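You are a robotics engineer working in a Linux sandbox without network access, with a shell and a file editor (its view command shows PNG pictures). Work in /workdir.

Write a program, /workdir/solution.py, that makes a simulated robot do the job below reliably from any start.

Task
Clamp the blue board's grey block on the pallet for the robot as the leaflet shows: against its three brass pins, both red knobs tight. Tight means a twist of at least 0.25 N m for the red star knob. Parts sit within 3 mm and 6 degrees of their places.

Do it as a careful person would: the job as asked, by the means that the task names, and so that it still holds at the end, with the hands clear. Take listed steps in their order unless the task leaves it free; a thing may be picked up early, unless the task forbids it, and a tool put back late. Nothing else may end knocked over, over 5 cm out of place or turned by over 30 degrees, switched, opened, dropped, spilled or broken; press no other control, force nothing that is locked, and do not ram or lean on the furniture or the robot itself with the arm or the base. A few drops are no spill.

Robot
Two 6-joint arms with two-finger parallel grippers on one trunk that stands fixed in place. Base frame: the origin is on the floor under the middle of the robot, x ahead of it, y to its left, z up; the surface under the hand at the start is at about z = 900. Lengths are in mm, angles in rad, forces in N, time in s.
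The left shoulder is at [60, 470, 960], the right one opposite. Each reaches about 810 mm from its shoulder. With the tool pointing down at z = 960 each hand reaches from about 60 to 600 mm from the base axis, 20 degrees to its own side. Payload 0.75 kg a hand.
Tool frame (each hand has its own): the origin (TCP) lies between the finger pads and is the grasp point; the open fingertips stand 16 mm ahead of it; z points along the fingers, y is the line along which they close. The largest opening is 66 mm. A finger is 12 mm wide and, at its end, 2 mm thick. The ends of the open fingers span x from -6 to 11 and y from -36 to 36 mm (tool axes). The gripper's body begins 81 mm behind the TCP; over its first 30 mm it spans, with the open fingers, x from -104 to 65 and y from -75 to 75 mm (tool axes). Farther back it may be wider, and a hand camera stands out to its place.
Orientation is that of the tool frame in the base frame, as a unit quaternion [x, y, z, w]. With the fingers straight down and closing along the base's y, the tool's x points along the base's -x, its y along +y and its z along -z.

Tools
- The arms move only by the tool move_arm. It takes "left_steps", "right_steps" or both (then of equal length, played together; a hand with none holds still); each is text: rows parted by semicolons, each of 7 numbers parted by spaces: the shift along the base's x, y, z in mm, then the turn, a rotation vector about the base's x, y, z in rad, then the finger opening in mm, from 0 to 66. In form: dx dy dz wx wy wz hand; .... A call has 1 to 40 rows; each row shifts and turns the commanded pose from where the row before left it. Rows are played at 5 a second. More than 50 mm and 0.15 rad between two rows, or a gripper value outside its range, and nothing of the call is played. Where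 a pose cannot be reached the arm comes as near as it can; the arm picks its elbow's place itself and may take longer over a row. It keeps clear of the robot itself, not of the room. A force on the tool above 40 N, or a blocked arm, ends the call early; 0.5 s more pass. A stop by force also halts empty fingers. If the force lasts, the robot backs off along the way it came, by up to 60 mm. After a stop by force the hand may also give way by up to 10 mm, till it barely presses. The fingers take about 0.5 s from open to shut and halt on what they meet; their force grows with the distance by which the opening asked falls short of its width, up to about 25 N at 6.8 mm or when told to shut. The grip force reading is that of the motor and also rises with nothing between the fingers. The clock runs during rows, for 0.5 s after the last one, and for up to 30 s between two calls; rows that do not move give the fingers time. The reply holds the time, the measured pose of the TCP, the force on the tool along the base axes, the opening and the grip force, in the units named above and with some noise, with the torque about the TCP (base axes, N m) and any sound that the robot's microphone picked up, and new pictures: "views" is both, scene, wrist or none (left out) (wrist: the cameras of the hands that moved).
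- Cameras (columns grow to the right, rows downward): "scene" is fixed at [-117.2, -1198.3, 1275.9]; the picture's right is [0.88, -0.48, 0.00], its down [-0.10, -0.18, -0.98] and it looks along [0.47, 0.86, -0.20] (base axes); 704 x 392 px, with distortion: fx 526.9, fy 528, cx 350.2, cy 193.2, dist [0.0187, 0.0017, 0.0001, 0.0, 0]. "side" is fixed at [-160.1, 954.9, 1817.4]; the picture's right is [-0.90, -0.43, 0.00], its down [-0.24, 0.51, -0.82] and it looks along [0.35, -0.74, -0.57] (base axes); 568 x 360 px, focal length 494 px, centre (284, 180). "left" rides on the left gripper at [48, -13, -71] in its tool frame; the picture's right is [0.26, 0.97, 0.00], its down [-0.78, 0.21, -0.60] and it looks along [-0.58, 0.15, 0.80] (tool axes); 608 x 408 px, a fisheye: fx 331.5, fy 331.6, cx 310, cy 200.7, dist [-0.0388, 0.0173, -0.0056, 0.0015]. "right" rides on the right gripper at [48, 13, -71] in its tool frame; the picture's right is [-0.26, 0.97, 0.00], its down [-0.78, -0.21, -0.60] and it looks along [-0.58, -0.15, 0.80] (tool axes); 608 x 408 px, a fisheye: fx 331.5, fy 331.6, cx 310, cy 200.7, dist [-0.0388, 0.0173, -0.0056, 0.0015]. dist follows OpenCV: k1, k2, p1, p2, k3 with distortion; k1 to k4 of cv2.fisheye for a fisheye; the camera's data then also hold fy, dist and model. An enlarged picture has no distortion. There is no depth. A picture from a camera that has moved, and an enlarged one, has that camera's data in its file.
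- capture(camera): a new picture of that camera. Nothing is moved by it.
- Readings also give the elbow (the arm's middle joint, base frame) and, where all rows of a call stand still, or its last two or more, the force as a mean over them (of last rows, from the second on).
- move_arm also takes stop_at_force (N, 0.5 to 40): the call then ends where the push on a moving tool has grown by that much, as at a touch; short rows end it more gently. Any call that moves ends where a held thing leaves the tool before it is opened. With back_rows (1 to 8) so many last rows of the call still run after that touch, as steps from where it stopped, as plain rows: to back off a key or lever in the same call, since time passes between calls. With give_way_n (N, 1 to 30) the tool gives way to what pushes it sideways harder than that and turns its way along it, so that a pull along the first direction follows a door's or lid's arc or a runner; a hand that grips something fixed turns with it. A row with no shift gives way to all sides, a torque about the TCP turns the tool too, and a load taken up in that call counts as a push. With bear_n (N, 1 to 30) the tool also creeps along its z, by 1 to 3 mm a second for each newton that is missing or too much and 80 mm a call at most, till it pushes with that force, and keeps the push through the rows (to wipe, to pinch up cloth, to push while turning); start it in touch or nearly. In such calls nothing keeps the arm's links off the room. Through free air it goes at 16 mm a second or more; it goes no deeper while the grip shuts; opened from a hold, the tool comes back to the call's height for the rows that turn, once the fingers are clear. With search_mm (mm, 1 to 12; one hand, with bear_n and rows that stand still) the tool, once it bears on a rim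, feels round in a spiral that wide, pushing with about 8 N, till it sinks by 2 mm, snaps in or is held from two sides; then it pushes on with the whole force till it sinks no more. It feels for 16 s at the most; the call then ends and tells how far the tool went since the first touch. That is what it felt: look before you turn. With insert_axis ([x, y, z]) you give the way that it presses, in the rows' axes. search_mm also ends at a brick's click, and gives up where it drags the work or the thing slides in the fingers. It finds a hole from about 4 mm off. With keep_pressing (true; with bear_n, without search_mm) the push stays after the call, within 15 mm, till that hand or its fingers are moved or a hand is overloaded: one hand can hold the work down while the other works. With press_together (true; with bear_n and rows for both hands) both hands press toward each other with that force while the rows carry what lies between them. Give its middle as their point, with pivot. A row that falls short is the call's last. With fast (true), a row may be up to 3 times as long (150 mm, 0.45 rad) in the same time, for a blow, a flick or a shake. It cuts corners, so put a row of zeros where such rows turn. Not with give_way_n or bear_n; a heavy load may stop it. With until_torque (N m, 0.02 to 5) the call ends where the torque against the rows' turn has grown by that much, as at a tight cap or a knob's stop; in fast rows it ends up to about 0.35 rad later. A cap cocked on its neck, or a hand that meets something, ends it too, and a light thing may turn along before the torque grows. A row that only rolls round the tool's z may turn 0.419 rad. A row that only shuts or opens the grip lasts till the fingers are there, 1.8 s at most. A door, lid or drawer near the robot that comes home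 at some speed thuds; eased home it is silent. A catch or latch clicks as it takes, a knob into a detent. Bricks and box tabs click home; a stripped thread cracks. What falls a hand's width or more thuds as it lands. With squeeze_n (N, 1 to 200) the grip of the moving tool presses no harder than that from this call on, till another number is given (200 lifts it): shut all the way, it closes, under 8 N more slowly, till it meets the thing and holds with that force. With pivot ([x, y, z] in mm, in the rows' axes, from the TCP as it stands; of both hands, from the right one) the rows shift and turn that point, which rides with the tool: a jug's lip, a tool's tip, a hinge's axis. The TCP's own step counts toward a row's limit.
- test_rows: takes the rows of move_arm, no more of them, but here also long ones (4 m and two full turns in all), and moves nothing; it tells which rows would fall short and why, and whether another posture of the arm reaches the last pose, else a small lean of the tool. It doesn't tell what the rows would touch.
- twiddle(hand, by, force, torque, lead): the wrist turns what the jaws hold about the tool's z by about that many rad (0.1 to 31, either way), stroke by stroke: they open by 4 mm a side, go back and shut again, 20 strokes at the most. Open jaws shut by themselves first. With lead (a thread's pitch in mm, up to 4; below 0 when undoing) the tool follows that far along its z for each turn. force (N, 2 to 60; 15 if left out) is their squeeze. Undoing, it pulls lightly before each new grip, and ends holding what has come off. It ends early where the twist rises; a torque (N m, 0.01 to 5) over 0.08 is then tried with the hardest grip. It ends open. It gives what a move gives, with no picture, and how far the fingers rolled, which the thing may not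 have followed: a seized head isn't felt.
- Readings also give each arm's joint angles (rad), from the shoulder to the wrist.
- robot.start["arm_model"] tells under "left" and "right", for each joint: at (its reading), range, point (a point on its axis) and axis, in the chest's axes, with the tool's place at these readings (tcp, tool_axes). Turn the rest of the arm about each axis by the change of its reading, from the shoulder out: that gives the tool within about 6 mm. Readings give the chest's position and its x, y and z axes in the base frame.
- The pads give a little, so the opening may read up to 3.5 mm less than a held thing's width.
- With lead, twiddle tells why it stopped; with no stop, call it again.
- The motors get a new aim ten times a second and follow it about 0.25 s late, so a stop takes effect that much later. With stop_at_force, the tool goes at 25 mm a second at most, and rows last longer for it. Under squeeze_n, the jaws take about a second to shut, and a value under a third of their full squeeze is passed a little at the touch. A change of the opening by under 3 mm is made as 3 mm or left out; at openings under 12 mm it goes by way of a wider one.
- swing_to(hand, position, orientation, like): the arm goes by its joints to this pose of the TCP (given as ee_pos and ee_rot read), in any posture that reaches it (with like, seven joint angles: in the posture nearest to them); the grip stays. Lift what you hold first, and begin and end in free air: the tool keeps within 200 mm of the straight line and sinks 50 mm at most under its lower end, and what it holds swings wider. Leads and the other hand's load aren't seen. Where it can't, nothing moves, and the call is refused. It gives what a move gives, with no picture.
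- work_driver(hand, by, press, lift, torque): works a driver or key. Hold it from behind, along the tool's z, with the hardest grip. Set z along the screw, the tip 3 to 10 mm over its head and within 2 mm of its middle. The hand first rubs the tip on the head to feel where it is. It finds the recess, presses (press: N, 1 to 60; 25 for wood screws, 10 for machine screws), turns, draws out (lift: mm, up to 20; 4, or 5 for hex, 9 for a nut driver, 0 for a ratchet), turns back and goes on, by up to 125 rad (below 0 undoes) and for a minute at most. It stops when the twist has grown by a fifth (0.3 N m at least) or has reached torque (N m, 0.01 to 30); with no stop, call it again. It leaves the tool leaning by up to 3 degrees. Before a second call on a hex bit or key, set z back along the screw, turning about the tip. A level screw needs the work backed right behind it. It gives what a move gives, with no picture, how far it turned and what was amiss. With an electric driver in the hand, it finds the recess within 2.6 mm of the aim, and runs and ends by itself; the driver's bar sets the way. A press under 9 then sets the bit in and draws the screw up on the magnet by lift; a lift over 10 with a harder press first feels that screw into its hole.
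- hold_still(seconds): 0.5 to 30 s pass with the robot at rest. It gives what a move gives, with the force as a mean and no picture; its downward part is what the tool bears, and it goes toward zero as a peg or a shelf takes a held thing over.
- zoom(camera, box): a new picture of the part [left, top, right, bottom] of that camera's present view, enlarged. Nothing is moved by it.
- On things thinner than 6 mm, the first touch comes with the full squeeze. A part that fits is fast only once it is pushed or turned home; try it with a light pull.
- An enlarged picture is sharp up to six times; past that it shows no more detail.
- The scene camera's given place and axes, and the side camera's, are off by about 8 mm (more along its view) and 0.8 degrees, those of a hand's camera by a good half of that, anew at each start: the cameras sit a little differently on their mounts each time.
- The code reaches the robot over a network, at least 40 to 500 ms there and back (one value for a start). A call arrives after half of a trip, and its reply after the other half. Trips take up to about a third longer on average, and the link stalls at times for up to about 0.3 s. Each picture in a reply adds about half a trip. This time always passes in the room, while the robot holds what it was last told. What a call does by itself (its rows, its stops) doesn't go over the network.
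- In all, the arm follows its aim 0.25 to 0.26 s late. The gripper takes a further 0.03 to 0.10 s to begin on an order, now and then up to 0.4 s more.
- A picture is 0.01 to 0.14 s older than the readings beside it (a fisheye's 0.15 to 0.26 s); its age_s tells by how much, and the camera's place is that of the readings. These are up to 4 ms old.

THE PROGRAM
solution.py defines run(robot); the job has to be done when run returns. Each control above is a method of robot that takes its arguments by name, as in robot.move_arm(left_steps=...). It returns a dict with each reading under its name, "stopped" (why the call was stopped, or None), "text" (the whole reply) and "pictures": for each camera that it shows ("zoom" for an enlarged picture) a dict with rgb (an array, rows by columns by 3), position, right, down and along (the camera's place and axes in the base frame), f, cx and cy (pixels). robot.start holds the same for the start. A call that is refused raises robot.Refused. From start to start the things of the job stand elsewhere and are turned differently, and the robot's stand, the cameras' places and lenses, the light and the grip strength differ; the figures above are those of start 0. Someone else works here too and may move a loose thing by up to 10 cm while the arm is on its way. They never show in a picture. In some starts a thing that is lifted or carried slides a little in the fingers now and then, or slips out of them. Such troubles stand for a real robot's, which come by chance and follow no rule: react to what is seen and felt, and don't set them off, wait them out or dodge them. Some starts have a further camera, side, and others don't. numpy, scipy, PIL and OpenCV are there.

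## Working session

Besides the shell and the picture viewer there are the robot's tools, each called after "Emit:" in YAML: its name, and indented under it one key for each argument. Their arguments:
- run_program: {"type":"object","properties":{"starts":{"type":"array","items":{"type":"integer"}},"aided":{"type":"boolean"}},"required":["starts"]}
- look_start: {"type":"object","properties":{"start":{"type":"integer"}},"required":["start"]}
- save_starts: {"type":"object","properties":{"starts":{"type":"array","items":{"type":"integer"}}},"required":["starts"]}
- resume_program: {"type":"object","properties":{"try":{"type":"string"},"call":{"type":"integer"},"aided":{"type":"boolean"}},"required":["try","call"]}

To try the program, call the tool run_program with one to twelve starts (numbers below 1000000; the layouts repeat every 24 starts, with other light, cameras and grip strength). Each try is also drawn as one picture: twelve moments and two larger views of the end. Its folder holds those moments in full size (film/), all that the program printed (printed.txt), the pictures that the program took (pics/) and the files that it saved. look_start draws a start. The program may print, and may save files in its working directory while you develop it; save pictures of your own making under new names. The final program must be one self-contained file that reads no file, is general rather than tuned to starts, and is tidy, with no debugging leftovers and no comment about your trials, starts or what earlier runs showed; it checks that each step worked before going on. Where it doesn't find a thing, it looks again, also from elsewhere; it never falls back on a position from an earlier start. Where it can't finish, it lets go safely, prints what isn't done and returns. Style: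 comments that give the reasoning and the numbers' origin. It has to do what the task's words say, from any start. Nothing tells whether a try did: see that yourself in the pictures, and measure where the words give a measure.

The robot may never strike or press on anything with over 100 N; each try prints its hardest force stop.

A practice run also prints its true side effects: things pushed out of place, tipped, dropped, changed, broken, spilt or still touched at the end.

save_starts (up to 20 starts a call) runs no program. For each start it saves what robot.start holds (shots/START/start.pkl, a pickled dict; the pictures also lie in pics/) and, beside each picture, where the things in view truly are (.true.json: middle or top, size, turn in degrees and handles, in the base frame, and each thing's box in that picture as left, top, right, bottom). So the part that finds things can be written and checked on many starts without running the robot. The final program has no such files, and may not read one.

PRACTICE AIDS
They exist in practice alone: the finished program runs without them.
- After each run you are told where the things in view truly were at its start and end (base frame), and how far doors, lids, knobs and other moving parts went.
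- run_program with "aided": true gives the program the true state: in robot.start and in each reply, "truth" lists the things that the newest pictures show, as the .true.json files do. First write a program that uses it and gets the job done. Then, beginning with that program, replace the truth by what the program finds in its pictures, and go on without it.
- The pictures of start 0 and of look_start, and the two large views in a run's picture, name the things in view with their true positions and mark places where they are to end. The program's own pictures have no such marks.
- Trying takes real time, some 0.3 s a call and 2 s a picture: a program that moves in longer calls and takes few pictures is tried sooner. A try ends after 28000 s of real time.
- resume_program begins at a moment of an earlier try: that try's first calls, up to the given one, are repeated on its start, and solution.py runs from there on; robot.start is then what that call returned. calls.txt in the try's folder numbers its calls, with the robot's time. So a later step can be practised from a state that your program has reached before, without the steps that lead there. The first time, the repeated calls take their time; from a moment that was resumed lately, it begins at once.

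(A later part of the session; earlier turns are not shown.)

```bash
cd /workdir; cat src/35_terrain.py src/37_search.py src/40_arm.py
```

```text
# ---------------------------------------------------------------- keeping clear

class Terrain:
    """The height of what stands on the bench, on a 1 mm grid. The hands come from above."""

    LOW, SIZE = np.array([-500, -900]), np.array([1300, 1800])

    def __init__(self, things):
        self.maps = {0: np.full(self.SIZE, BENCH, np.float32)}
        for shape, T in things:
            for solid in shape.solids:
                self.add(solid, T)

    def add(self, solid, T):
        """Over each cell, the faces that look up bound the solid from above, the others from below."""
        corners = self.cells(apply(T, solid.corners))
        window = tuple(slice(cells.min(), cells.max() + 1) for cells in corners)
        x, y = (cells + low for cells, low in zip(np.ogrid[window], self.LOW))
        normals, top, bottom = solid.normals @ T[:3, :3].T, np.inf, -np.inf
        for (ahead, aside, up), offset in zip(normals, solid.offsets + normals @ T[:3, 3]):
            if up > -1e-6:
                top = np.minimum(top, (offset - ahead * x - aside * y) / max(up, 1e-6))
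            else:
                bottom = np.maximum(bottom, (offset - ahead * x - aside * y) / up)
        heights = self.maps[0][window]
        heights[:] = np.maximum(heights, np.where(top >= bottom, top, BENCH))

    def cells(self, points):
        return tuple(np.clip(points[..., i] + (0.5 - self.LOW[i]), 0, self.SIZE[i] - 1).astype(int)
                     for i in (0, 1))

    def height(self, points, radius=0):
        """The greatest height within that radius of each point."""
        if radius not in self.maps:
            disc = cv2.getStructuringElement(cv2.MORPH_ELLIPSE, (2 * radius + 1,) * 2)
            self.maps[radius] = cv2.dilate(self.maps[0], disc)
        return self.maps[radius][self.cells(points)]

    def headroom(self, poses, points, *radii):
        """For each radius and pose: how far the points stay above all within that radius."""
        room = np.zeros((len(radii), len(poses)))
        for first in range(0, len(poses), 100):
            placed = apply(poses[first:first + 100], points)
            for row, radius in zip(room, radii):
                row[first:first + 100] = (placed[..., 2] - self.height(placed, radius)).min(1)
        return room
# ---------------------------------------------------------------- finding loose things

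def sight(cameras, points, near, terrain, blind):
    """How well each camera sees each point: 1 from near, less from afar, 0 if it is hidden."""
    local = apply(inv(cameras), points)
    tangents = local[..., :2] / np.maximum(local[..., 2:], 1)
    u, v = np.moveaxis(np.clip(np.round(20 * tangents) + 20, 0, 40).astype(int), -1, 0)
    rays = cameras[:, None, :3, 3] - points
    probes = points[:, None] + unit(rays)[:, :, None] * np.arange(8, 100, 10)[:, None]
    free = (probes[..., 2] > terrain.height(probes)).all(2)
    return free * ~blind[u, v] * np.minimum(1.25 * near / norm(rays, axis=2), 1) ** 4


@lru_cache(None)
def stances(thing):
    """The ways for a thing to lie, 15 degrees of yaw apart.

    Each has a line of points under it, its turns as it tips along that line, and for
    each turn the height of its underside over those points.
    """
    found, xs = [], np.arange(-55, 56, 5)
    skin = np.vstack([thing.corners] + [solid.samples[:, :3] for solid in thing.solids])
    for base in np.eye(4), turn(EX, np.pi), turn(EY, np.pi / 2), turn(EX, np.pi / 2):
        tipped = turn(EY, np.arange(-42, 43, 7) * DEG) @ base
        points = apply(tipped, skin)[:, None]
        underside = np.where(np.abs(points[..., 0] - xs[:, None]) <= 2.5, points[..., 2], np.inf).min(2)
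        # Lying flat, its ends may touch a wall, which then must not count as being under them.
        underside[6, (xs < 0.85 * points[6, ..., 0].min()) | (xs > 0.85 * points[6, ..., 0].max())] = np.inf
        for yaw in turn(EZ, np.arange(0, 360, 15) * DEG):
            twins = yaw @ base @ thing.twins
            if all(np.abs(twins - turns[6]).max((1, 2)).min() > 0.01 for _, turns, _ in found):
                found.append((np.outer(xs, yaw[:3, 0]), yaw @ tipped, underside))
    return found


def resting_poses(thing, spots, terrain):
    """For each stance, the poses over those spots in which tipping either way lifts the thing."""
    for below, turns, underside in stances(thing):
        z = (terrain.height(spots[:, None] + below)[:, None] - underside).max(2)
        spot, tip = np.nonzero((z[:, 1:-1] < z[:, :-2]) & (z[:, 1:-1] < z[:, 2:]))
        yield shift(*spots[spot, :2].T, z[spot, tip + 1]) @ turns[tip + 1]


@lru_cache(None)
def aspects(thing):
    """28 edge samples of a thing (place, tangent) for each 15 degrees of latitude and longitude."""
    table = np.zeros((13, 24, 56, 3), np.float32)
    for down, around in np.ndindex(13, 24):
        samples = thing.edges(apply(turn(EZ, 15 * around * DEG) @ turn(EY, 15 * down * DEG), 280 * EZ))
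        table[down, around] = samples[np.arange(28) * len(samples) // 28, :6].reshape(56, 3)
    return table


class EdgeMap:
    """For 12 directions, the distance (in quarter pixels) from an edge that no known thing explains."""

    def __init__(self, view, known):
        self.view = view
        slopes = np.array([cv2.Sobel(view.image, cv2.CV_32F, *way) for way in ((1, 0), (0, 1))])
        channel = (slopes ** 2).sum(0).argmax(2)[None, ..., None]
        dx, dy = np.take_along_axis(slopes, channel, 3)[..., 0] * np.sqrt(150 / (view.image.mean(2) + 40))
        edges = cv2.Canny(dx.astype(np.int16), dy.astype(np.int16), 16, 30, L2gradient=True)
        for shape, T in known:
            samples = view.edges(shape, T, [thing for thing in known if thing[1] is not T])
            ends = [view.pixels(apply(T, samples[:, :3] + way * samples[:, 3:6])) for way in (-3, 3)]
            cv2.polylines(edges, list(np.stack(ends, 1).round().astype(np.int32)), False, 0, 3)
        heading = np.arctan2(dx, -dy)
        sorted_edges = [edges * (np.cos(2 * (heading - k * np.pi / 12)) > 0.75) for k in range(12)]
        self.distances = np.array([cv2.convertScaleAbs(cv2.distanceTransform(~mask, cv2.DIST_L2, 3), alpha=4)
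                                   for mask in sorted_edges])
        self.distances[:, [0, -1]] = self.distances[:, :, [0, -1]] = 255

    def score(self, thing, poses, slack):
        """For each pose, the share of the thing's outline that has an edge within slack mm."""
        own = (inv(self.view.T) @ poses).astype(np.float32)
        eyes = unit(inv(own)[:, :3, 3])
        down, around = np.round(np.array([np.arccos(eyes[:, 2]), yaw_of(eyes)]) * 12 / np.pi).astype(int)
        samples = aspects(thing)[down, around % 24] @ own[:, :3, :3].swapaxes(1, 2)
        (x, y, z), (dx, dy, dz) = (samples[:, ::2] + own[:, None, :3, 3]).T, samples[:, 1::2].T
        k = np.round(np.arctan2(dy * z - y * dz, dx * z - x * dz) * (12 / np.pi)).astype(int) % 12
        scale = self.view.f / np.maximum(z, 1)
        u, v = (np.clip(offset * scale + float(centre + 0.5), 0, size - 1).astype(int)
                for offset, centre, size in zip((x, y), self.view.centre, self.view.size))
        return np.maximum(1 - self.distances[k, v, u] / (4 + 4 * slack * scale), 0).mean(0)


def candidates(thing, spots, views, known, seats, count):
    """Fits of a thing that rests over one of the spots or in one of the seats, the best first.

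    All resting poses are scored roughly; the best are polished, and count of these are fitted.
    """
    terrain, maps = Terrain(known), [EdgeMap(view, known) for view in views]
    tint, least = thing.colour

    def nearness(middles):
        """Each view's weight: 1 up to 250 mm, none beyond 500, where a pin is a few pixels wide."""
        ranges = np.array([norm(middles - view.T[:3, 3], axis=1) for view in views])
        weights = [view.in_sight(middles) for view in views] * np.minimum(250 / ranges, 1) ** 2
        return weights * (weights > 0.25)

    def tinted(poses):
        shares = np.array([view.share(poses[:, :3, 3], tint) for view in views])
        return poses[(nearness(poses[:, :3, 3]) * (shares - least)).sum(0) > 0]

    def score(poses, slack):
        total, weights = np.zeros(len(poses)), nearness(poses[:, :3, 3])
        for edge_map, weight, shown in zip(maps, weights, weights > 0):
            total[shown] += weight[shown] * edge_map.score(thing, poses[shown], slack)
        # A single view cannot tell near from far, so it counts for less than several.
        return total / (weights.sum(0) + 0.5)

    def likely(poses):
        scores = score(poses, 6)
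        best = np.argsort(scores)[-1500:]
        return poses[best], scores[best]

    batches = [likely(tinted(some) if tint.any() else some) for some in resting_poses(thing, spots, terrain)]
    poses, scores = map(np.concatenate, zip(*batches, likely(np.reshape(seats, (-1, 4, 4)))))
    random, fits = np.random.default_rng(0), []
    while len(fits) < count + 20 and scores.max(initial=0) > 0.15:
        T = poses[scores.argmax()]
        off = norm(poses[:, :3, 3] - T[:3, 3], axis=1)
        scores[off < 35] *= 0.93  # so that one busy patch does not take up the whole list
        near = np.flatnonzero((off < 9) & (np.abs(poses[:, 2, 3] - T[2, 3]) < 3))
        alike = np.einsum("aij,bij->ab", poses[near, :3, :3], (T @ thing.twins)[:, :3, :3]).max(1) > 2.7
        scores[near[alike]] = 0
        for size in 1, 0.7, 0.5, 0.3:
            twists = size * random.normal(size=(120, 6)) * [2.5, 2.5, 0.7, 0, 0, 0.08]
            if 0.02 < abs(T[2, 2]) < 0.999:
                twists[:, 2:5] = size * random.normal(size=(120, 3)) * [2, 0.07, 0.07]
            tries = np.vstack([[T], nudge(T, twists)])
            marks = score(tries, 4 * size)
            T = tries[marks.argmax()]
        fits.append((marks.max(), T))
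    fits = [Fit(thing, T, resting_doubt(thing, T), views, known, (5, 3, 3))
            for _, T in sorted(fits, key=lambda fit: -fit[0])[:count]]
    return sorted(fits, key=lambda fit: -fit.merit)


def resting_doubt(thing, T):
    """The covariance of a resting thing's pose: what it rests on fixes its height and tilt."""
    flat = np.abs(T[2, :3]).max() > 0.999 and not (thing.round and abs(T[2, 2]) < 0.9)
    tip = 0.01 if flat else 0.04
    spin, axes = (0.001, T[:3, :3]) if thing.round else (0.04, np.eye(3))
    cov = spread([1, 1, 1, tip, tip, spin], axes)
    cov[:3, :3] = np.diag(np.square([1.5, 1.5, 0.5 if flat else 1]))
    return cov
# ---------------------------------------------------------------- the arms

SHOULDER = np.eye(6)[1]


class Arm:
    """One arm: its kinematics, its moves and its camera."""

    STICK = 0.012  # half the shoulder's dead band: about 7 mm at the hand
    LAG = np.array([0, -8, -10, 0, -3, 0]) / 1000  # aim less reading, on average, with an empty hand
    STRAY, SAG = 20, 22  # how far aside and how far below its way a travelling hand may get
    STIFFNESS = 1000 * np.array([80, 230, 240, 11, 56, 10])  # N mm per rad: a push against the lag

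    def __init__(self, robot, name, calibration):
        self.robot, self.name, self.calibration = robot, name, calibration
        self.side = 1 if name == "left" else -1
        start = robot.start
        model = start["arm_model"][name]
        shoulder, elbow, wrist = np.array(model["point"])[[1, 3, 5]]
        self.upper, self.fore = norm(elbow - shoulder), norm(wrist - elbow)
        self.hand_length = norm(np.array(model["tcp"]) - wrist)
        self.chest = shift(*start["chest position"])
        self.shoulder = apply(self.chest, shoulder)
        # Angles here are those of the straight lines from joint to joint, though the upper arm is
        # cranked. Of the seven joints that the robot lists, the third is fixed.
        crank = np.arctan2(60, 300)
        self.range = np.delete(model["range"], 2, 0) + [0.04, -0.04]
        self.range[1:3] += [[crank], [-crank]]
        # Plans keep to narrower limits: the upper arm stays off the robot's back, a straight
        # elbow or wrist is singular, and the forearm is kept from rolling over.
        self.limits = self.range + [0.06, -0.06]
        self.limits[1:5, 0], self.limits[3, 1] = (-0.6, 0.45, -1.9, 0.18), 1.9
        self.lens = start["pictures"][name]
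        self.note(start)
        axes = np.array([self.lens[k] for k in ("right", "down", "along")]).T
        self.mount = inv(self.read) @ pose(rot(rotvec(axes)), self.lens["position"])
        self.aim, self.opening, self.lead = self.posture, 66, 0.0
        self.rests = 0  # over how many rests in free air the aim has been averaged
        self.load = None  # the part in the hand
        # Which directions (tangents, in steps of 0.05) are off the picture or behind a finger.
        tangents = np.moveaxis(np.mgrid[-20:21, -20:21], 0, -1).reshape(-1, 2) / 20
        far = apply(self.mount, 300 * np.c_[tangents, np.ones(len(tangents))])
        self.blind = (hand_shape(66, True).hides(self.mount[:3, 3], far, 4)
                      | (np.abs(tangents) > [0.67, 0.57]).any(1)).reshape(41, 41)

    def call(self, control, **arguments):
        try:
            return getattr(self.robot, control)(**arguments)
        except self.robot.Refused as refusal:
            raise Setback(f"{control} was refused: {refusal}") from refusal

    def note(self, reply):
        def value(key):
            return np.array(reply[f"{self.name}_{key}"], float)

        TRACE["now"] = reply["t"]  #DBG
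        self.read = pose(Rotation.from_quat(value("ee_rot")).as_matrix(), value("ee_pos"))
        self.force, self.torque = value("force"), value("ft_torque")
        self.width = float(np.clip(value("gripper_width"), 0, 66))
        self.stopped = reply["stopped"]
        self.reply = reply  #DBG

    def forward(self, q):
        """The tool pose as it is read, for joint angles (or a stack of them)."""
        q = np.moveaxis(q, -1, 0)
        return (shift(*self.shoulder) @ turn(EZ, q[0]) @ turn(EY, q[1]) @ shift(z=self.upper)
                @ turn(EY, q[2]) @ shift(z=self.fore) @ turn(EZ, q[3]) @ turn(EY, q[4])
                @ turn(EZ, q[5]) @ shift(z=self.hand_length))

    def joints(self, T, least_bend=0.43):
        """Elbow-up joint angles for read poses.

        Out of reach, the elbow stays bent: a straight one may snap through, and no move brings it back.
        """
        wrist = T[..., :3, 3] - self.hand_length * T[..., :3, 2] - self.shoulder
        bend = np.arccos(np.clip(((wrist ** 2).sum(-1) - self.upper ** 2 - self.fore ** 2)
                                 / (2 * self.upper * self.fore), -1, np.cos(least_bend)))
        lean = (np.arctan2(norm(wrist[..., :2], axis=-1), wrist[..., 2])
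                - np.arctan2(self.fore * np.sin(bend), self.upper + self.fore * np.cos(bend)))
        W = turn(EY, -lean - bend) @ turn(EZ, -yaw_of(wrist)) @ T
        return np.stack([yaw_of(wrist), lean, bend, np.arctan2(W[..., 1, 2], W[..., 0, 2]),
                         np.arccos(np.clip(W[..., 2, 2], -1, 1)),
< truncated lines 276-304 >
...ngth * EZ) - self.shoulder
        return self.force[2] - line[2] * (self.force[:2] @ line[:2]) / (line[:2] @ line[:2])

    @property
    def lag(self):
        """How far the joints hang behind their aims, friction's share aside."""
        lag = self.aim - self.posture
        lag[1] = max(lag[1] - self.lead, -0.08)  # beyond that, its motor has no more to give
        return lag

    def moment(self, q, weight):
        """Gravity's moment at the shoulder in N m. Its motor lifts up to 12 and holds over 13."""
        elbow = self.upper * np.sin(q[..., 1])
        wrist = elbow + self.fore * np.sin(q[..., 1] + q[..., 2])
        tool = norm(self.forward(q)[..., :2, 3] - self.shoulder[:2], axis=-1)
        return (8 * elbow + 9.6 * wrist + (4.2 + weight) * tool) / 1000

    def rates(self, frame):
        """For each joint, the twist that it gives to a frame that rides with the hand."""
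        here, moved = self.tool @ frame, self.tool_at(self.posture + 1e-4 * np.eye(6)) @ frame
        return np.array([gap(here, T) for T in moved]) / 1e-4

    def camera(self, q, state=None):
        return self.tool_at(q, state) @ self.calibration.errors(self, state)[2]

    def raised(self, q, height):
        """Postures that much higher: straight up while the arm reaches, then by the shoulder."""
        T = self.forward(q)
        wrist = T[..., :3, 3] - self.hand_length * T[..., :3, 2] - self.shoulder
        out = norm(wrist[..., :2], axis=-1)
        ceiling = np.sqrt(np.maximum((0.972 * (self.upper + self.fore)) ** 2 - out ** 2, 0))
        straight = np.clip(ceiling - wrist[..., 2], 0, height)
        q = self.joints(shift(z=straight) @ T)
        q[..., 1] -= (height - straight) / out
        return q

    def carried(self):
        return [(self.load.kind, self.tool @ self.load.held)] if self.load else []

    def outline(self, opening):
        """Points on the hand, as it is and at that opening, and on its load, in the tool frame."""
        points = hand_points(round(self.width), max(round(self.width), opening))
        if self.load:
            points = np.vstack([points, apply(self.load.held, self.load.kind.points)])
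        return points

    def drive(self, aims, rest=0, most_lag=50, **options):
        """Aim the joints at these angles, one set a row, then rest; tell whether all rows were played."""
        poses, steps = self.forward(np.vstack([self.aim, *aims])), []
        for twist in map(gap, poses, poses[1:]):
            parts = int(max(norm(twist[:3]) / 49, norm(twist[3:]) / 0.149)) + 1  # a row's limits
            steps += [twist / parts] * parts
        rows = [" ".join(f"{value:.5f}" for value in (*step, self.opening))
                for step in [*steps, *np.zeros((rest, 6))]]
        for first in range(0, len(rows), 40):
            text = ";".join(rows[first:first + 40])
            self.note(self.call("move_arm", **{f"{self.name}_steps": text}, **options))
            if self.stopped or norm(gap(self.read, poses[-1])[:3]) > most_lag and first + 40 >= len(rows):
                self.stopped = self.stopped or "it fell short"
                say("STOPPED", self.name, self.stopped, self.reply["text"][:400] * (len(self.stopped) < 20))  #DBG
                break
        # After a stop, the robot aims at where it is.
        self.aim, self.rests = (self.posture, 0) if self.stopped else ([self.aim, *aims][-1], self.rests)
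        keep("play", arm=self.name, path=aims, aim=self.aim, steps=steps, q=self.posture, force=self.force, torque=self.torque, width=self.width, load=self.load and self.load.kind.name, text=self.reply["text"] if "ound" in self.reply["text"] else "")  #DBG
        return not self.stopped

    def play(self, postures=(), rest=0, **options):
        """Go through postures, one a row, with the lag that the joints have now.

        Friction holds the shoulder until its aim is STICK ahead, so its aim leads by that much.
        """
        path, leads = np.unwrap([self.posture, *postures], axis=0), [self.lead]
        for change in np.diff(path[:, 1]):
            moves = abs(change) > 1e-9
            leads.append(moves * np.clip(leads[-1] + 8 * change, -self.STICK, self.STICK))
        aims = np.clip(path + self.lag + np.outer(leads, SHOULDER), *self.range.T)
        played = self.drive(aims[1:], rest, **options)
        self.lead = played * np.clip(leads[-1] + (path[-1] - self.posture)[1], -self.STICK, self.STICK)
        return played

    def bear(self, frame, force, lag):
        """Put a force on what a riding frame touches; lag is that of the joints in free air.

        The arm is 15 times stiffer lengthwise than crosswise, so a plain step into
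        the work would also shove it sideways, and the pallet slides at about 10 N.
        """
        strain = self.rates(frame)[:, :3] @ force / self.STIFFNESS
        self.drive(np.linspace(self.aim, self.posture + lag + strain, 4)[1:], rest=1, most_lag=np.inf)
        self.lead = 0.0

    def follow(self, postures, pace=30, rest=0, **options):
        """Pass through postures at up to pace mm (or 0.004 rad for each mm) a row."""
        postures = np.unwrap([self.posture, *postures], axis=0)
        poses = self.forward(postures)
        legs = np.array([*map(gap, poses, poses[1:])])
        legs = np.maximum(norm(legs[:, :3], axis=1), 250 * norm(legs[:, 3:], axis=1))
        way = np.r_[0, np.cumsum(legs + 1e-6)]
        # The first and the last row are half as long as the rest, to start and end gently.
        rows = np.ones(int(way[-1] / pace) + 2)
        rows[[0, -1]] = 0.5
        marks = np.cumsum(rows) * way[-1] / rows.sum()
        return self.play(np.array([np.interp(marks, way, q) for q in postures.T]).T, rest, **options)

    def sweep(self, start, end, n=33):
        """Postures that take the wrist along a straight line while its joints turn evenly."""
        path = np.linspace(start, end, n)
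        wrists = (self.forward(path[[0, -1]]) @ shift(z=-self.hand_length))[:, :3, 3]
        path[:, :3] = self.joints(pose(p=np.linspace(*wrists, n) + self.hand_length * EZ))[:, :3]
        return path

    def settle(self):
        """The robot does not tell its aim, but in free air its joints lag by LAG on average."""
        if not self.load:
            excess = self.lag - self.LAG
            self.rests = 1 if np.abs(excess).max() > 0.08 else min(self.rests + 1, 8)
            self.aim = self.aim - excess / self.rests

    def travel(self, goal, opening, terrain):
        """Go up, over what stands in the way, and as far down to a posture as is safe at speed."""
        path, points = self.sweep(self.posture, goal), self.outline(opening)
        heights = np.zeros(len(path))
        for _ in range(30):
            tools = self.tool_at(self.raised(path, heights))
            lack = self.SAG - terrain.headroom(tools, points, self.STRAY)[0]
            if lack.max() < 1:
                break
            heights += np.clip(lack, 0, 15)
        else:
            raise Setback("no clear way for the hand")
        # No dips between two obstacles.
        level = self.forward(path)[:, 2, 3]
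        crest = np.where(heights > 0, level + heights, 0)
        crest = np.minimum(np.maximum.accumulate(crest), np.maximum.accumulate(crest[::-1])[::-1])
        route = self.raised(path, np.maximum(heights, crest - level))
        self.rise(heights[0], 12)
        self.opening = opening
        self.settle()
        self.insist(self.follow(route, 22 if self.load else 32, rest=2))
        self.settle()

    def insist(self, played):
        if not played:
            raise Blocked(f"the {self.name} arm was stopped: {self.stopped}")

    def jog(self, frame, twists, tilt=2 * DEG):
        """Move a frame that rides with the hand by small twists, each counted from where it is now.

        The sticky shoulder sits out what the other joints can do at the price of that much tilt.
        """
        q, twists = self.posture, np.atleast_2d(twists)
        here, J = self.tool @ frame, self.rates(frame)
        J[1], weights = 0, np.array([1, 1, 1, 25, 25, 25])
        changes = (twists * weights) @ np.linalg.pinv(J * weights)
        if norm((changes @ J - twists)[-1, 3:]) > tilt:
            changes = self.solve(nudge(here, twists) @ inv(frame)) - q
        self.insist(self.play(q + changes))

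    def over(self, T, frame, height):
        """The pose of a frame that rides with the hand, that high on the arm's way up from T."""
        return self.tool_at(self.raised(self.solve(T @ inv(frame)), height)) @ frame

    def sink(self, T, frame, drop, gain=0.65, tilt=1.2 * DEG):
        """Lower a frame that rides with the hand toward T, steering it to the line above T.

        The gain is under 1, since a joint that comes unstuck overshoots. Returns the twist from T.
        """
        now = self.tool @ frame
        here, there = (self.over(T, frame, now[2, 3] - T[2, 3] - down) for down in (0, drop))
        self.jog(frame, gain * gap(now, here) + gap(here, there), tilt)
        error = gap(T, self.tool @ frame)
        say("      sink", float(drop), error * [1, 1, 1, 57, 57, 57], self.push, self.force, self.lead * 1000)  #DBG
        return error

    def reach(self, T, frame=np.eye(4), sideways=1.0, vertical=2.0):
        """Bring a frame to T by the readings: over it first, then down."""
        error, free, lag = gap(T, self.tool @ frame), self.push, self.lag
        for _ in range(16):
            if norm(error[:2]) < sideways and abs(error[2]) < vertical and norm(error[3:]) < 2 * DEG:
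                return
            aside = norm(gap(self.over(T, frame, error[2]), self.tool @ frame)[:2])
            wait = error[2] > 0 and aside > 2 + 0.06 * error[2]
            error = self.sink(T, frame, 0 if wait else np.clip(0.65 * error[2], -20, 22), tilt=0.6 * DEG)
            if self.push > free + 10:  # more than friction can change by
                self.bear(frame, np.zeros(3), lag)
                break
        if norm(error[:3]) > 2 * vertical:
            raise Blocked(f"the {self.name} hand met something on its way down")

    def fingers(self, opening):
        self.opening = opening
        self.play(rest=2)

    def rise(self, height, short=4):
        """Go straight up. A new load or a push takes up part of the way, so the readings decide."""
        start = self.posture
        for _ in range(4):
            done = self.read[2, 3] - self.forward(start)[2, 3]
            if done < height - short and self.push > -20:  # the block and friction pull with about 8 N
                steps = np.linspace(done, height, 7)[1:]
                self.insist(self.follow(self.raised(np.tile(start, (6, 1)), steps), 12, rest=1))
        return done

    def picture(self, centre=(0, 0), half=0.75):
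        """An enlarged picture of a square of the view, given in tangents off the lens's axis."""
        corners = np.add(centre, half * np.array([[-1, -1], [1, -1], [-1, 1], [1, 1]]))
        if self.lens.get("model") == "fisheye":
            off = norm(corners, axis=1, keepdims=True) + 1e-9
            corners = corners * np.arctan(off) / off
        u, v = (self.lens["f"] * corners + [self.lens["cx"], self.lens["cy"]]).T
        rows, columns = self.lens["rgb"].shape[:2]
        left, top = np.clip([u[::2].max(), v[:2].max()], 0, [columns - 60, rows - 60])
        right, bottom = np.clip([u[1::2].min(), v[2:].min()], [left + 60, top + 60], [columns, rows])
        window = [int(round(edge)) for edge in (left, top, right, bottom)]
        return self.call("zoom", camera=self.name, box=window)["pictures"]["zoom"]


class Calibration:
    """A Kalman filter for where the board stands and for what the arms' readings get wrong.

    The state: the board's x, y and yaw; then for each arm its base (a twist), six
    joint offsets and the camera's seat on the hand (a twist).
    """

    def __init__(self):
        self.reset()

    def reset(self):
        self.state = np.zeros(39)
        # The task gives some mm and up to 6 degrees for the hand, 5 mm and half a degree
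        # for its camera. Where the robot stands is unknown but common to both arms.
        arm = [6, 6, 6, 0.005, 0.005, 0.005, 0.015, 0.015, 0.015, 0.05, 0.05, 0.07,
               5, 5, 5, 0.008, 0.008, 0.008]
        self.cov = np.diag(np.square([40, 40, 0.25] + arm + arm))
        for i, sigma in ((3, 300), (4, 300), (5, 15), (8, 0.3)):
            self.cov[np.ix_([i, i + 18], [i, i + 18])] += sigma ** 2
        self.state[[5, 23]] = BENCH - 900

    @staticmethod
    def span(arm):
        return np.arange(18) + (3 if arm.side > 0 else 21)

    def errors(self, arm, state=None):
        """An arm's base frame in the pallet's, its joint offsets, and its camera in the tool frame."""
        x = (self.state if state is None else state)[self.span(arm)]
        return nudge(arm.chest, x[:6]) @ inv(arm.chest), x[6:12], nudge(arm.mount, x[12:])

    def board(self, state=None):
        x = self.state if state is None else state
        return shift(x[0], x[1], BOARD_TOP) @ turn(EZ, x[2])

    def centred_on(self, T, arms):
        """The state if T were the origin."""
        state, board = self.state.copy(), inv(T) @ self.board()
        state[:3] = *board[:2, 3], yaw_of(board[:, 0])
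        for arm in arms:
            state[self.span(arm)[:6]] = gap(arm.chest, inv(T) @ self.errors(arm)[0] @ arm.chest)
        return state

    def unsettle(self, fixture, arms, size):
        """The pallet and the board lie loose: allow for one having slid by about size mm."""
        for twist in size * np.diag([1, 1, 0, 0, 0, 0.007])[[0, 1, 5]]:
            change = (self.centred_on(nudge(np.eye(4), twist), arms) - self.state
                      if fixture is PALLET else np.r_[twist[[0, 1, 5]], np.zeros(36)])
            self.cov = self.cov + np.outer(change, change)

    def loosen(self, arm, sigma):
        """Play and sag shift the joints a little with each change of posture or load."""
        joints = self.span(arm)[6:12]
        self.cov[joints, joints] += (sigma * np.array([1, 1, 1, 2, 2, 2])) ** 2

    def expect(self, relation):
        """For a pose that depends on the state: its value, Jacobian and covariance."""
        T = relation(self.state)
        J = np.array([gap(T, relation(self.state + d)) for d in 1e-4 * np.eye(39)]).T / 1e-4
        return T, J, J @ self.cov @ J.T

    def learn(self, relation, T, prior, posterior):
        """Take in that a fit found that pose to be T, narrowing its covariance as given."""
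        _, J, _ = self.expect(relation)
        gain = self.cov @ J.T @ np.linalg.inv(prior)
        step = np.zeros(39)
        for _ in range(4):
            step = gain @ (gap(relation(self.state + step), T) + J @ step)
        self.state = self.state + step
        self.cov = self.cov - gain @ (prior - posterior) @ gain.T
        # A large correction is itself in doubt.
        self.cov = (self.cov + self.cov.T) / 2 + np.diag((0.15 * step) ** 2)
```

```bash
cd /workdir; cat src/25_things.py; for n in 154 156 158 165; do cat runs/030_start80/pics/${n}_zoom.json | tr -d '\n ' | cut -c1-300; echo; done
```

```text
# ---------------------------------------------------------------- the things
# The program works in the pallet's frame: origin in the middle of its top, x away
# from the robot, y to the left. Sizes are those of the kit, measured in close-ups.

BENCH, BOARD_TOP = -24.0, -4.2  # the pallet is 24 thick, the board 20
PIN_HOLES = [(25.4, 22), (25.4, -22), (0, 44.4)]  # the one between the others comes first
PILLAR_HOLES = [(0, 102), (0, -102)]
STUDS = [(0, 66), (0, -66)]
STUD_TOP = 85.0
BOARD_HOLES = [(-60, 25), (-60, 75), (-60, 125), (60, 60), (60, 120)]

STUD_RODS = [rod(4.7, 0, STUD_TOP, DARK, x, y, 5) for x, y in STUDS]
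PALLET = Shape(
    "pallet", [box(-65, 65, -125, 125, BENCH, 0)] + STUD_RODS, drawn=STUD_RODS,
    marks=[loop(oblong(-62, -48, -125, 125, 0), YELLOW, 6),
           loop(oblong(-65, 65, -125, 125, 0), ANY, 12)]
    + [loop(circle(6.05, 0, x, y, 16), DARK) for x, y in PIN_HOLES + PILLAR_HOLES]
    + [loop(circle(4.75, 0, x, y, 16), DARK) for x in (-36, 36) for y in (-110, 110)])
# The board's sides may lie in deep shade, so only its top is sure to be blue.
SLAB = box(-95, 95, -150, 150, -20, 0, ANY, 12)
BOARD = Shape(
    "board", [SLAB] + [box(-80, 18, y - 3, y + 3, 0, 7) for y in (-111, -65)], drawn=[SLAB], slack=0.8,
    marks=[loop(oblong(-95, 95, -150, 150, 0), BLUE, 6)]
    + [loop(circle(5.5, -0.55, x, y, 16), DARK) for x, y in BOARD_HOLES])


def lathe(tint, *profile):
    """The solids of a round thing, from pairs of radius and height, bottom up."""
    return [Solid(circle(*a), circle(*b), tint, 2.5)
            for a, b in zip(profile, profile[1:]) if b[1] > a[1]]


def strap_outline(z):
    """From the stud's hole, the heel is 48 long and the tapered nose 44."""
    return np.c_[[-48, 26, 44, 44, 26, -48], [-13, -13, -7, 7, 13, 13], np.full(6, float(z))]


def star_outline(z):
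    """Six lobes of radius 20, with notches between them down to 16.6."""
    angles = (60 * np.arange(6)[:, None] + [-5.7, 5.7, 16.6, 43.4]).ravel() * DEG
    radii = np.tile([16.6, 16.6, 20, 20], 6)
    return np.c_[radii * np.cos(angles), radii * np.sin(angles), np.full(24, z)]


class Loose(Shape):
    """A thing that may lie anywhere, any way up.

    turns: how many turns about z leave it alike; flips: whether it is alike upside down.
    colour: a tint, and the least share of it that the thing shows in any light.
    """

    def __init__(self, name, solids, turns, flips, colour=(ANY, 0), **more):
        super().__init__(name, solids, **more)
        self.colour, self.round, self.foot = colour, turns > 6, -self.corners[:, 2].min()
        self.twins = turn(EZ, 2 * np.pi * np.arange(turns) / turns)
        if flips:
            self.twins = np.vstack([self.twins, self.twins @ turn(EX, np.pi)])


def grasp(width, holds, frame=np.eye(4), leans=np.arange(-180, 180, 7.5)):
    """Grips that close along a frame's y on that width, as rows of pose, width and cost.

    holds: x, z and cost of the places to grip. The fingertips, 16 mm ahead of the TCP
    and 2.5 mm aside, should reach well past them.
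    """
    return [(frame @ shift(x, 0, z) @ turn(EY, np.pi + lean * DEG) @ shift(-2.5, 0, past - 16),
             width, cost + shallow)
            for x, z, cost in holds for past, shallow in ((9, 0), (4.5, 0.6)) for lean in leans]


class Kind(Loose):
    """A kind of part, which stands upright in its own frame.

    weight: in N. goals: its places on the pallet. entry: how far it sinks there after the
    first touch. sides: the ways in which it may be laid down on a flat surface.
    """

    def __init__(self, name, solids, weight, grips, goals, entry, sides, **more):
        super().__init__(name, solids, **more)
        self.weight, self.goals, self.entry, self.sides = weight, goals, entry, sides
        self.grips, self.widths, self.grip_costs = (np.array(column) for column in zip(*grips))


# A grip costs more the farther it is from a part's centre of mass or from its flat faces.
UPRIGHT, TOPPLED, FROM_ABOVE = np.eye(4), turn(EY, np.pi / 2), np.arange(-75, 76, 7.5)
PIN = Kind(
    "pin", lathe(ANY, (3.9, -26), (4.85, -25), (4.85, -12), (8, -12), (8, 10.5), (6.9, 12)),
    weight=0.5, turns=24, flips=False, colour=(YELLOW, 0.07), sides=[TOPPLED],
    grips=grasp(16, [(0, 4, 0)], leans=np.arange(-105, 106, 7.5))
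    + grasp(16, [(0, -4, 0.5)], leans=np.arange(105, 256, 15))
    + sum((grasp(38, [(0, 0, 2)], shift(z=-7) @ turn(EX, way * np.pi / 2), [0]) for way in (1, -1)), []),
    goals=[shift(x, y, 12) for x, y in PIN_HOLES], entry=14)
BLOCK = Kind(
    "block", [box(-36, 36, -17, 17, -32, 32)],
    weight=4.2, turns=2, flips=True, sides=[UPRIGHT, TOPPLED],
    grips=grasp(34, [(0, 12, 0), (0, 22, 0.3), (12, 22, 1), (-12, 22, 1)], leans=FROM_ABOVE)
    + grasp(34, [(12, 8, 1)], leans=np.arange(15, 106, 7.5))
    + grasp(34, [(-12, 8, 1)], leans=-np.arange(15, 106, 7.5))
    + grasp(64, [(15, 4, 3)], turn(EX, np.pi / 2), np.arange(0, 76, 7.5))
    + grasp(64, [(-15, 4, 3)], turn(EX, np.pi / 2), -np.arange(0, 76, 7.5)),
    goals=[shift(0.4, 0.4, 32) @ turn(EZ, np.pi / 2)], entry=0)
PILLAR = Kind(
    "pillar", lathe(ANY, (3.9, -43), (4.85, -42), (4.85, -32), (11, -32),
                    (11, 32), (4.85, 32), (4.85, 42), (3.9, 43)),
    weight=2, turns=24, flips=True, sides=[TOPPLED],
    grips=grasp(22, [(0, 18, 0), (0, 5, 0.2)], leans=np.arange(-90, 91, 7.5)),
    goals=[shift(x, y, 32) for x, y in PILLAR_HOLES], entry=11)
STRAP = Kind(
    "strap", [Solid(strap_outline(-6), strap_outline(6), ANY, 3)],
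    marks=[loop(circle(6.55, z, x, 0, 16), ANY) for x in (0, -36) for z in (-6, 6)],
    weight=2, turns=1, flips=True, colour=(DARK, -0.76), sides=[UPRIGHT],
    grips=grasp(26, [(-3, 1, 0), (-3, 4, 0.2), (-18, 2, 0.5), (12, 2, 0.5), (20, 2, 1.5)], leans=FROM_ABOVE)
    + grasp(26, [(3, 1, 0.2), (3, 4, 0.4), (18, 2, 0.7), (-12, 2, 0.7)], turn(EZ, np.pi), FROM_ABOVE),
    goals=[shift(x, y, 70) @ turn(EZ, -np.sign(y) * np.pi / 2) for x, y in STUDS], entry=21)
KNOB = Kind(
    "knob", [rod(20, -8, 8), rod(10.5, -22, -8)],
    drawn=[Solid(star_outline(-8), star_outline(8), RED, 3).rims(), rod(10.5, -22, -8)], slack=3.8,
    weight=0.3, turns=6, flips=False, colour=(RED, 0.3), sides=[UPRIGHT, TOPPLED],
    grips=grasp(39, [(0, 1, 0)]) + grasp(39, [(0, 0, 1)], turn(EZ, np.pi / 6), np.arange(-180, 180, 15)),
    goals=[shift(x, y, 98) for x, y in STUDS], entry=9)
KNOB_SPINS = turn(EZ, np.arange(0, 60, 15) * DEG)  # a knob fits its stud at any turn
KINDS = [PIN, BLOCK, PILLAR, STRAP, KNOB]  # in the leaflet's order

# Things that are only kept clear of: the wrench's red grip, the swarf tin, and the room
# behind the pallet, where the leaflet leans back.
HANDLE = Loose("handle", [rod(10.7, -55, 55, RED)], 24, True, (RED, 0.3))
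TIN = Loose("tin", [Solid(circle(41, -25), circle(45, 25), step=6)], 24, True)
BEHIND = Shape("behind", [Solid(oblong(108, 390, -260, 200, BENCH), oblong(215, 390, -260, 200, 250),
                                step=200)])
# Until the parts are found, the hands stay higher than any of them stands.
UNSEEN = Shape("unseen", [box(-500, 800, -900, 900, BENCH, 100, step=900)])


def hand_shape(opening, sight=False):
    """The gripper in the tool frame; for sight, only what its own camera sees."""
    def section(side, x0, x1, inner, outer, z):
        return oblong(x0, x1, *sorted(side * (opening / 2 + y) for y in (inner, outer)), z)

    solids = []
    for side in (1, -1):
        solids += [Solid(section(side, -21.9, 19.1, 5.5, 26.6, -40),
                         section(side, -2.25, 7.75, 0.05, 1.7, 16.1), DARK, 2.5),
                   Solid(section(side, -29, 28, 7, 28, -78), section(side, -29, 28, 5.5, 28, -40))]
    if sight:
        return Shape("fingers", solids, drawn=[tip.outline_above(-24) for tip in solids[::2]])
    # The fingers' rail, the camera, the housing opposite it, and the motor with the wrist.
    return Shape("hand", solids + [box(*size, step=10) for size in (
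        (-44, 32, -78, 78, -107, -76), (28, 68, -30, 30, -98, -66),
        (-120, -40, -26, 26, -140, -91), (-47, 34, -40, 40, -235, -100))])


@lru_cache(None)
def hand_points(*openings):
    """Points on the gripper at each of those openings, without those that lie inside it."""
    hands = map(hand_shape, openings)
    return np.unique(np.vstack([hand.points[hand.distance(hand.points) > -4.1] for hand in hands]), axis=0)
{"position":[403.9,-14.8,1112.5],"right":[-0.9841,-0.1105,0.1386],"down":[-0.1372,0.9702,-0.2002],"along":[-0.1124,-0.2161,-0.9698],"f":392.0,"cx":303.8,"cy":303.1,"age_s":0.212}

{"position":[375.2,-81.1,1090.0],"right":[-0.9864,0.0923,-0.1361],"down":[0.0765,0.9902,0.1174],"along":[0.1456,0.1054,-0.9838],"f":392.0,"cx":303.8,"cy":303.1,"age_s":0.219}

{"position":[219.8,-83.0,1008.6],"right":[-0.1464,0.9827,-0.1132],"down":[0.2851,0.1514,0.9465],"along":[0.9472,0.1062,-0.3023],"f":392.0,"cx":303.8,"cy":303.1,"age_s":0.22}

{"position":[312.1,-82.4,1168.5],"right":[-0.8566,0.2548,-0.4487],"down":[0.1849,0.9634,0.1942],"along":[0.4818,0.0834,-0.8723],"f":392.0,"cx":303.8,"cy":303.1,"age_s":0.239}
```

```bash
cd /workdir; cat src/60_plan.py; sed -n 78,112p src/40_arm.py; cat ed.py build.py dev/e9.py
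```

```text
# ---------------------------------------------------------------- choosing grips

# A place to put a part. entry: how far it sinks there after the first touch.
# goal: which of its kind's goals that is, or None for a rest on the way.
Place = namedtuple("Place", "T entry goal cost", defaults=[0])
# grip: the tool's pose in the part's frame. cost: of the whole way that this move begins.
Move = namedtuple("Move", "cost part arm grip width opening place")
MOVE_COST = 3.0  # one more pick and place is as bad as leaning the hand by 55 degrees at both ends
FIRST_TURN = 45 * DEG  # a knob is turned this far onto its thread before it is let go


def rate_poses(arm, kind, tools, widths, terrain, lift, margin):
    """The cost of each tool pose (inf if it is impossible) and the opening that fits there.

    Plans are made with a margin, so that they still hold when the grip comes out a little off.
    """
    costs, openings, strain = np.full(len(tools), np.inf), np.zeros(len(tools)), np.zeros(len(tools))
    lean, roll = np.arccos(np.clip(-tools[:, 2, 2], -1, 1)), np.abs(tools[:, 2, 1])
    # The hand comes straight down, so its fingers have to close about level.
    level = np.flatnonzero((lean < (84 - 6 * margin) * DEG) & (roll < 0.55))
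    q = arm.solve(tools[level])
    bends = np.array([q[:, 2], arm.solve(shift(z=lift) @ tools[level])[:, 2], q[:, 4] + 0.3])
    # With a nearly straight elbow or wrist the arm moves jerkily; far out it is too weak for the block.
    strain[level] = (12 * (np.maximum(0.8 - bends, 0) ** 2).sum(0)
                     + 24 * np.maximum(arm.moment(q, kind.weight) - 11.4, 0) ** 2)
    for width in np.unique(widths):
        picks = level[(arm.slack(q) > 0.06 * margin) & (widths[level] == width)]
        # The fingers open by 6 mm a side, or by 3 where something stands near.
        for spare, cost in ((12, 0), (6, 0.8)):
            opening = min(width + spare, 66)
            points = hand_points(width, opening)
            tight, near, wide = terrain.headroom(tools[picks], points, 1 + margin, 5, 10) < 1.5 * margin - 1
            cost = np.where(tight, np.inf, cost + 1.5 * near + 0.4 * wide)
            better = cost < costs[picks]
            costs[picks[better]], openings[picks[better]] = cost[better], opening
            picks = picks[near]
    return costs + (lean / (45 * DEG)) ** 2 + 6 * roll + strain, openings


def rate_place(arm, kind, place, grips, widths, terrain, margin):
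    """The cost and the opening for each grip of a part at a place."""
    turns = np.linspace(0, -FIRST_TURN, 3 if kind is KNOB and place.goal is not None else 1)
    tools = (place.T @ turn(EZ, turns))[:, None] @ grips
    lift = place.entry + 8
    rated = np.array([rate_poses(arm, kind, each, widths, terrain, lift, margin) for each in tools])
    # The wrist's roll ends at half a turn either way; its angle jumps where a turn would cross that end.
    jumps = np.ptp([arm.solve(each)[:, 5] for each in tools], axis=0) > 2
    return np.where(jumps, np.inf, rated[:, 0].max(0) + place.cost), rated[:, 1].min(0)


class Station:
    """A place of a part, with the cheapest twin of each grip for each arm."""

    def __init__(self, arms, kind, place, terrain, margin):
        grips = (kind.twins[:, None] @ kind.grips).reshape(-1, 4, 4)
        widths = np.tile(kind.widths, len(kind.twins))
        rated = np.array([rate_place(arm, kind, place, grips, widths, terrain, margin) for arm in arms])
        costs, self.openings = rated.swapaxes(0, 1).reshape(2, len(arms), len(kind.twins), -1)
        self.place, self.costs, self.twins = place, costs.min(1), costs.argmin(1)


def rests(scene, kind, terrain):
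    """Free places to put a part down for a new grip or for the other arm."""
    places = [Place(T, kind.entry, None) for T in scene.holes(kind) if terrain.height(T[:3, 3], 12) < 1]
    board = scene.calibration.board()
    # On the board, or on the bench before the pallet, no nearer its edge than the board lies.
    front = apply(board, SLAB.corners)[:, 0].min()
    x, y, yaw = np.random.default_rng(0).uniform(-1, 1, (3, 600))
    for side in kind.sides:
        height = -apply(side, kind.corners)[:, 2].min()
        for T, half in ((board, (70, 125)), (shift(front + 45, 0, BENCH), (5, 125))):
            poses = T @ shift(x * half[0], y * half[1], height) @ turn(EZ, np.pi * yaw) @ side
            under = apply(poses, kind.points)
            flat = (terrain.height(under) > T[2, 3] - 1) & (terrain.height(under, 10) < T[2, 3] + 1)
            # What can roll is laid so that it would roll along the bench, not off it.
            safe = flat.all(1) & ((np.abs(poses[:, 1, 2]) < 0.7) | (kind is BLOCK))
            places += [Place(spot, 0, None, 1.5 * (side is TOPPLED)) for spot in poses[safe][:25]]
    return places


def plan(scene, part, wishes, margin):
    """For each list of places, the first move on the part's cheapest way to one; its cost may be inf."""
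    kind, terrain = part.kind, scene.terrain(part)
    grip_costs = kind.grip_costs + scene.variety(2, len(kind.grips))
    station = partial(Station, scene.arms, kind, terrain=terrain, margin=margin)
    start = station(Place(part.T, kind.entry * kind.round, None))
    ends = [[*map(station, wish)] for wish in wishes]
    stations = sum(ends, [start])

    def cheapest(ends):
        """The first move on the shortest path over the stations; a leg keeps one arm and one grip."""
        costs = np.array([stop.costs for stop in stations])
        legs = np.array([(own + costs + grip_costs).min((1, 2)) for own in costs]) + MOVE_COST
        to_go = np.array([0 if stop in ends else np.inf for stop in stations])
        for _ in range(3):
            to_go = np.minimum(to_go, (legs + to_go).min(1))
        end = stations[np.argmin(legs[0] + to_go)]
        arm, grip = np.unravel_index(np.argmin(start.costs + end.costs + grip_costs), start.costs.shape)
        twin = start.twins[arm, grip]
        return Move((legs[0] + to_go).min(), part, scene.arms[arm], kind.twins[twin] @ kind.grips[grip],
                    kind.widths[grip], start.openings[arm, twin, grip], end.place)

    # Rests are rated only where a way over one of them could be the cheaper.
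    moves, spare = [*map(cheapest, ends)], rests(scene, kind, terrain)
    for cost in sorted({place.cost for place in spare}):
        if any(move.cost > 2 * (MOVE_COST + cost) + start.costs.min() + min(end.costs.min() for end in own)
               for move, own in zip(moves, ends)):
            stations += [station(place) for place in spare if place.cost == cost]
            moves = [*map(cheapest, ends)]
    say("plan", kind.name, part.T[:3, 3].round(), len(stations), *[f"{m.cost:.1f}{m.arm.name[0]}>{m.place.T[:3, 3].round()}" for m in moves])  #DBG
    return moves


def landing(arm, places, terrain):
    """For the load as it sits in the hand: the best of the places, its pose there and the opening."""
    part, offers = arm.load, []
    grips = part.kind.twins @ inv(part.held)
    widths = np.full(len(grips), part.width)
    for place in places:
        costs, openings = rate_place(arm, part.kind, place, grips, widths, terrain, 0)
        # Of poses that are about as good, the one that the wrist is nearest to.
        costs += 0.1 * np.abs(arm.solve(place.T @ grips) - arm.posture).max(1)
        offers += zip(costs, [place] * len(costs), place.T @ part.kind.twins, openings)
    cost, *best = min(offers, key=lambda offer: offer[0], default=[np.inf])
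    return best if np.isfinite(cost) else None


def widest_swing(scene, knob):
    """The arm and the grip that turn a knob farthest at a stroke, and the yaws it runs between."""
    terrain, yaws, offers = scene.terrain(knob), np.arange(72) * 5 * DEG, []
    for arm in scene.arms:
        for grip in KNOB.grips[(KNOB.grip_costs == 0) & (KNOB.grips[:, 2, 2] < -0.2)]:
            tools = KNOB.goals[knob.goal] @ turn(EZ, yaws) @ grip
            free = ((arm.slack(arm.solve(shift(z=KNOB.entry) @ tools)) > 0.12)
                    & (terrain.headroom(tools, hand_points(62), 8)[0] > 4))
            ends = np.flatnonzero(~np.tile(free, 2))
            run = np.diff(ends).argmax()
            low, high = (ends[run] + 1) * 5 * DEG, (ends[run + 1] - 1) * 5 * DEG
            # A leaning hand swings the whole arm about, so it has to earn that.
            worth = (high - low) / (1 + 0.1 * scene.variety()) - 0.8 * np.arccos(-grip[2, 2])
            offers.append((worth, arm, grip, high, low))
    return max(offers, key=lambda offer: offer[0])[1:]
        lean = (np.arctan2(norm(wrist[..., :2], axis=-1), wrist[..., 2])
                - np.arctan2(self.fore * np.sin(bend), self.upper + self.fore * np.cos(bend)))
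        W = turn(EY, -lean - bend) @ turn(EZ, -yaw_of(wrist)) @ T
        return np.stack([yaw_of(wrist), lean, bend, np.arctan2(W[..., 1, 2], W[..., 0, 2]),
                         np.arccos(np.clip(W[..., 2, 2], -1, 1)),
                         np.arctan2(W[..., 2, 1], -W[..., 2, 0])], -1)

    def slack(self, q):
        """How far the joints are from their limits."""
        return np.minimum(q - self.limits[:, 0], self.limits[:, 1] - q).min(-1)

    def tool_at(self, q, state=None):
        """Where the tool truly is, in the pallet's frame, when the joints read q."""
        base, offsets, _ = self.calibration.errors(self, state)
        return base @ self.forward(q + offsets)

    def solve(self, T):
        """The joint readings at which the tool truly is at T."""
        base, offsets, _ = self.calibration.errors(self)
        return self.joints(inv(base) @ T) - offsets

    @property
    def posture(self):
        """The joint angles, from the pose reading, which has more digits than their own."""
        return self.joints(self.read, 0.1)

    @property
    def tool(self):
        return self.tool_at(self.posture)

    @property
    def push(self):
        """The upward force on the tool. Friction shows mostly along the arm; that share is left out."""
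        line = apply(self.read, -self.hand_length * EZ) - self.shoulder
        return self.force[2] - line[2] * (self.force[:2] @ line[:2]) / (line[:2] @ line[:2])
def sub(path,*pairs):
    path='/workdir/src/'+[f for f in __import__('os').listdir('/workdir/src') if f.startswith(str(path))][0]
    s=open(path).read()
    for a,b in zip(pairs[::2],pairs[1::2]):
        if isinstance(a,tuple):
            i=s.index(a[0]);j=s.index(a[1],i) if a[1] else len(s);assert s.count(a[0])==1,a
            s=s[:i]+b+s[j:]
        else:
            assert s.count(a)==1,(s.count(a),a)
            s=s.replace(a,b)
    open(path,'w').write(s)
import sys,glob
final='final' in sys.argv
s=''
for f in sorted(glob.glob('/workdir/src/*.py')):
    s+=open(f).read().rstrip('\n')+'\n\n\n'
s=s.rstrip('\n')+'\n'
if final: s=''.join(l for l in s.splitlines(True) if not l.rstrip().endswith('#DBG'))
else:
    s+='\n\n'+open('/workdir/dev/trace.py').read()
    open('/workdir/lib.py','w').write(s)
    for a in sys.argv[1:]: s+='\n\n'+open(a).read()
open('/workdir/solution.py','w').write(s)
main=run
def run(robot):
    TRACE['on']=True;keep('start',start=robot.start)
    known=set(robot.start)|{'truth'}
    class Spy:
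        start=robot.start
        def __getattr__(s,k): return getattr(robot,k)
        def move_arm(s,**k):
            if m['VmHWM']>TRACE.get('hwm',0)+10: TRACE['hwm']=m['VmHWM'];say('MEM',m)
            r=robot.move_arm(**k)
            odd={k:v for k,v in r.items() if k not in known and 'mean' not in k and 'allow a turn' not in k and 'torque grew' not in str(v)}
            if odd: say('ODD',str(odd)[:200])
            return r
        def zoom(s,**k):
            r=robot.zoom(**k)
            if r.get('truth'): keep('truth',things=[t for t in r['truth'] if any(n in t['name'] for n in('pin','block','pillar','strap','knob','pallet','board'))])
            return r
    main(Spy())
    import resource;say('PEAK MB',resource.getrusage(resource.RUSAGE_SELF).ru_maxrss//1024,'cpu',time.process_time())
```

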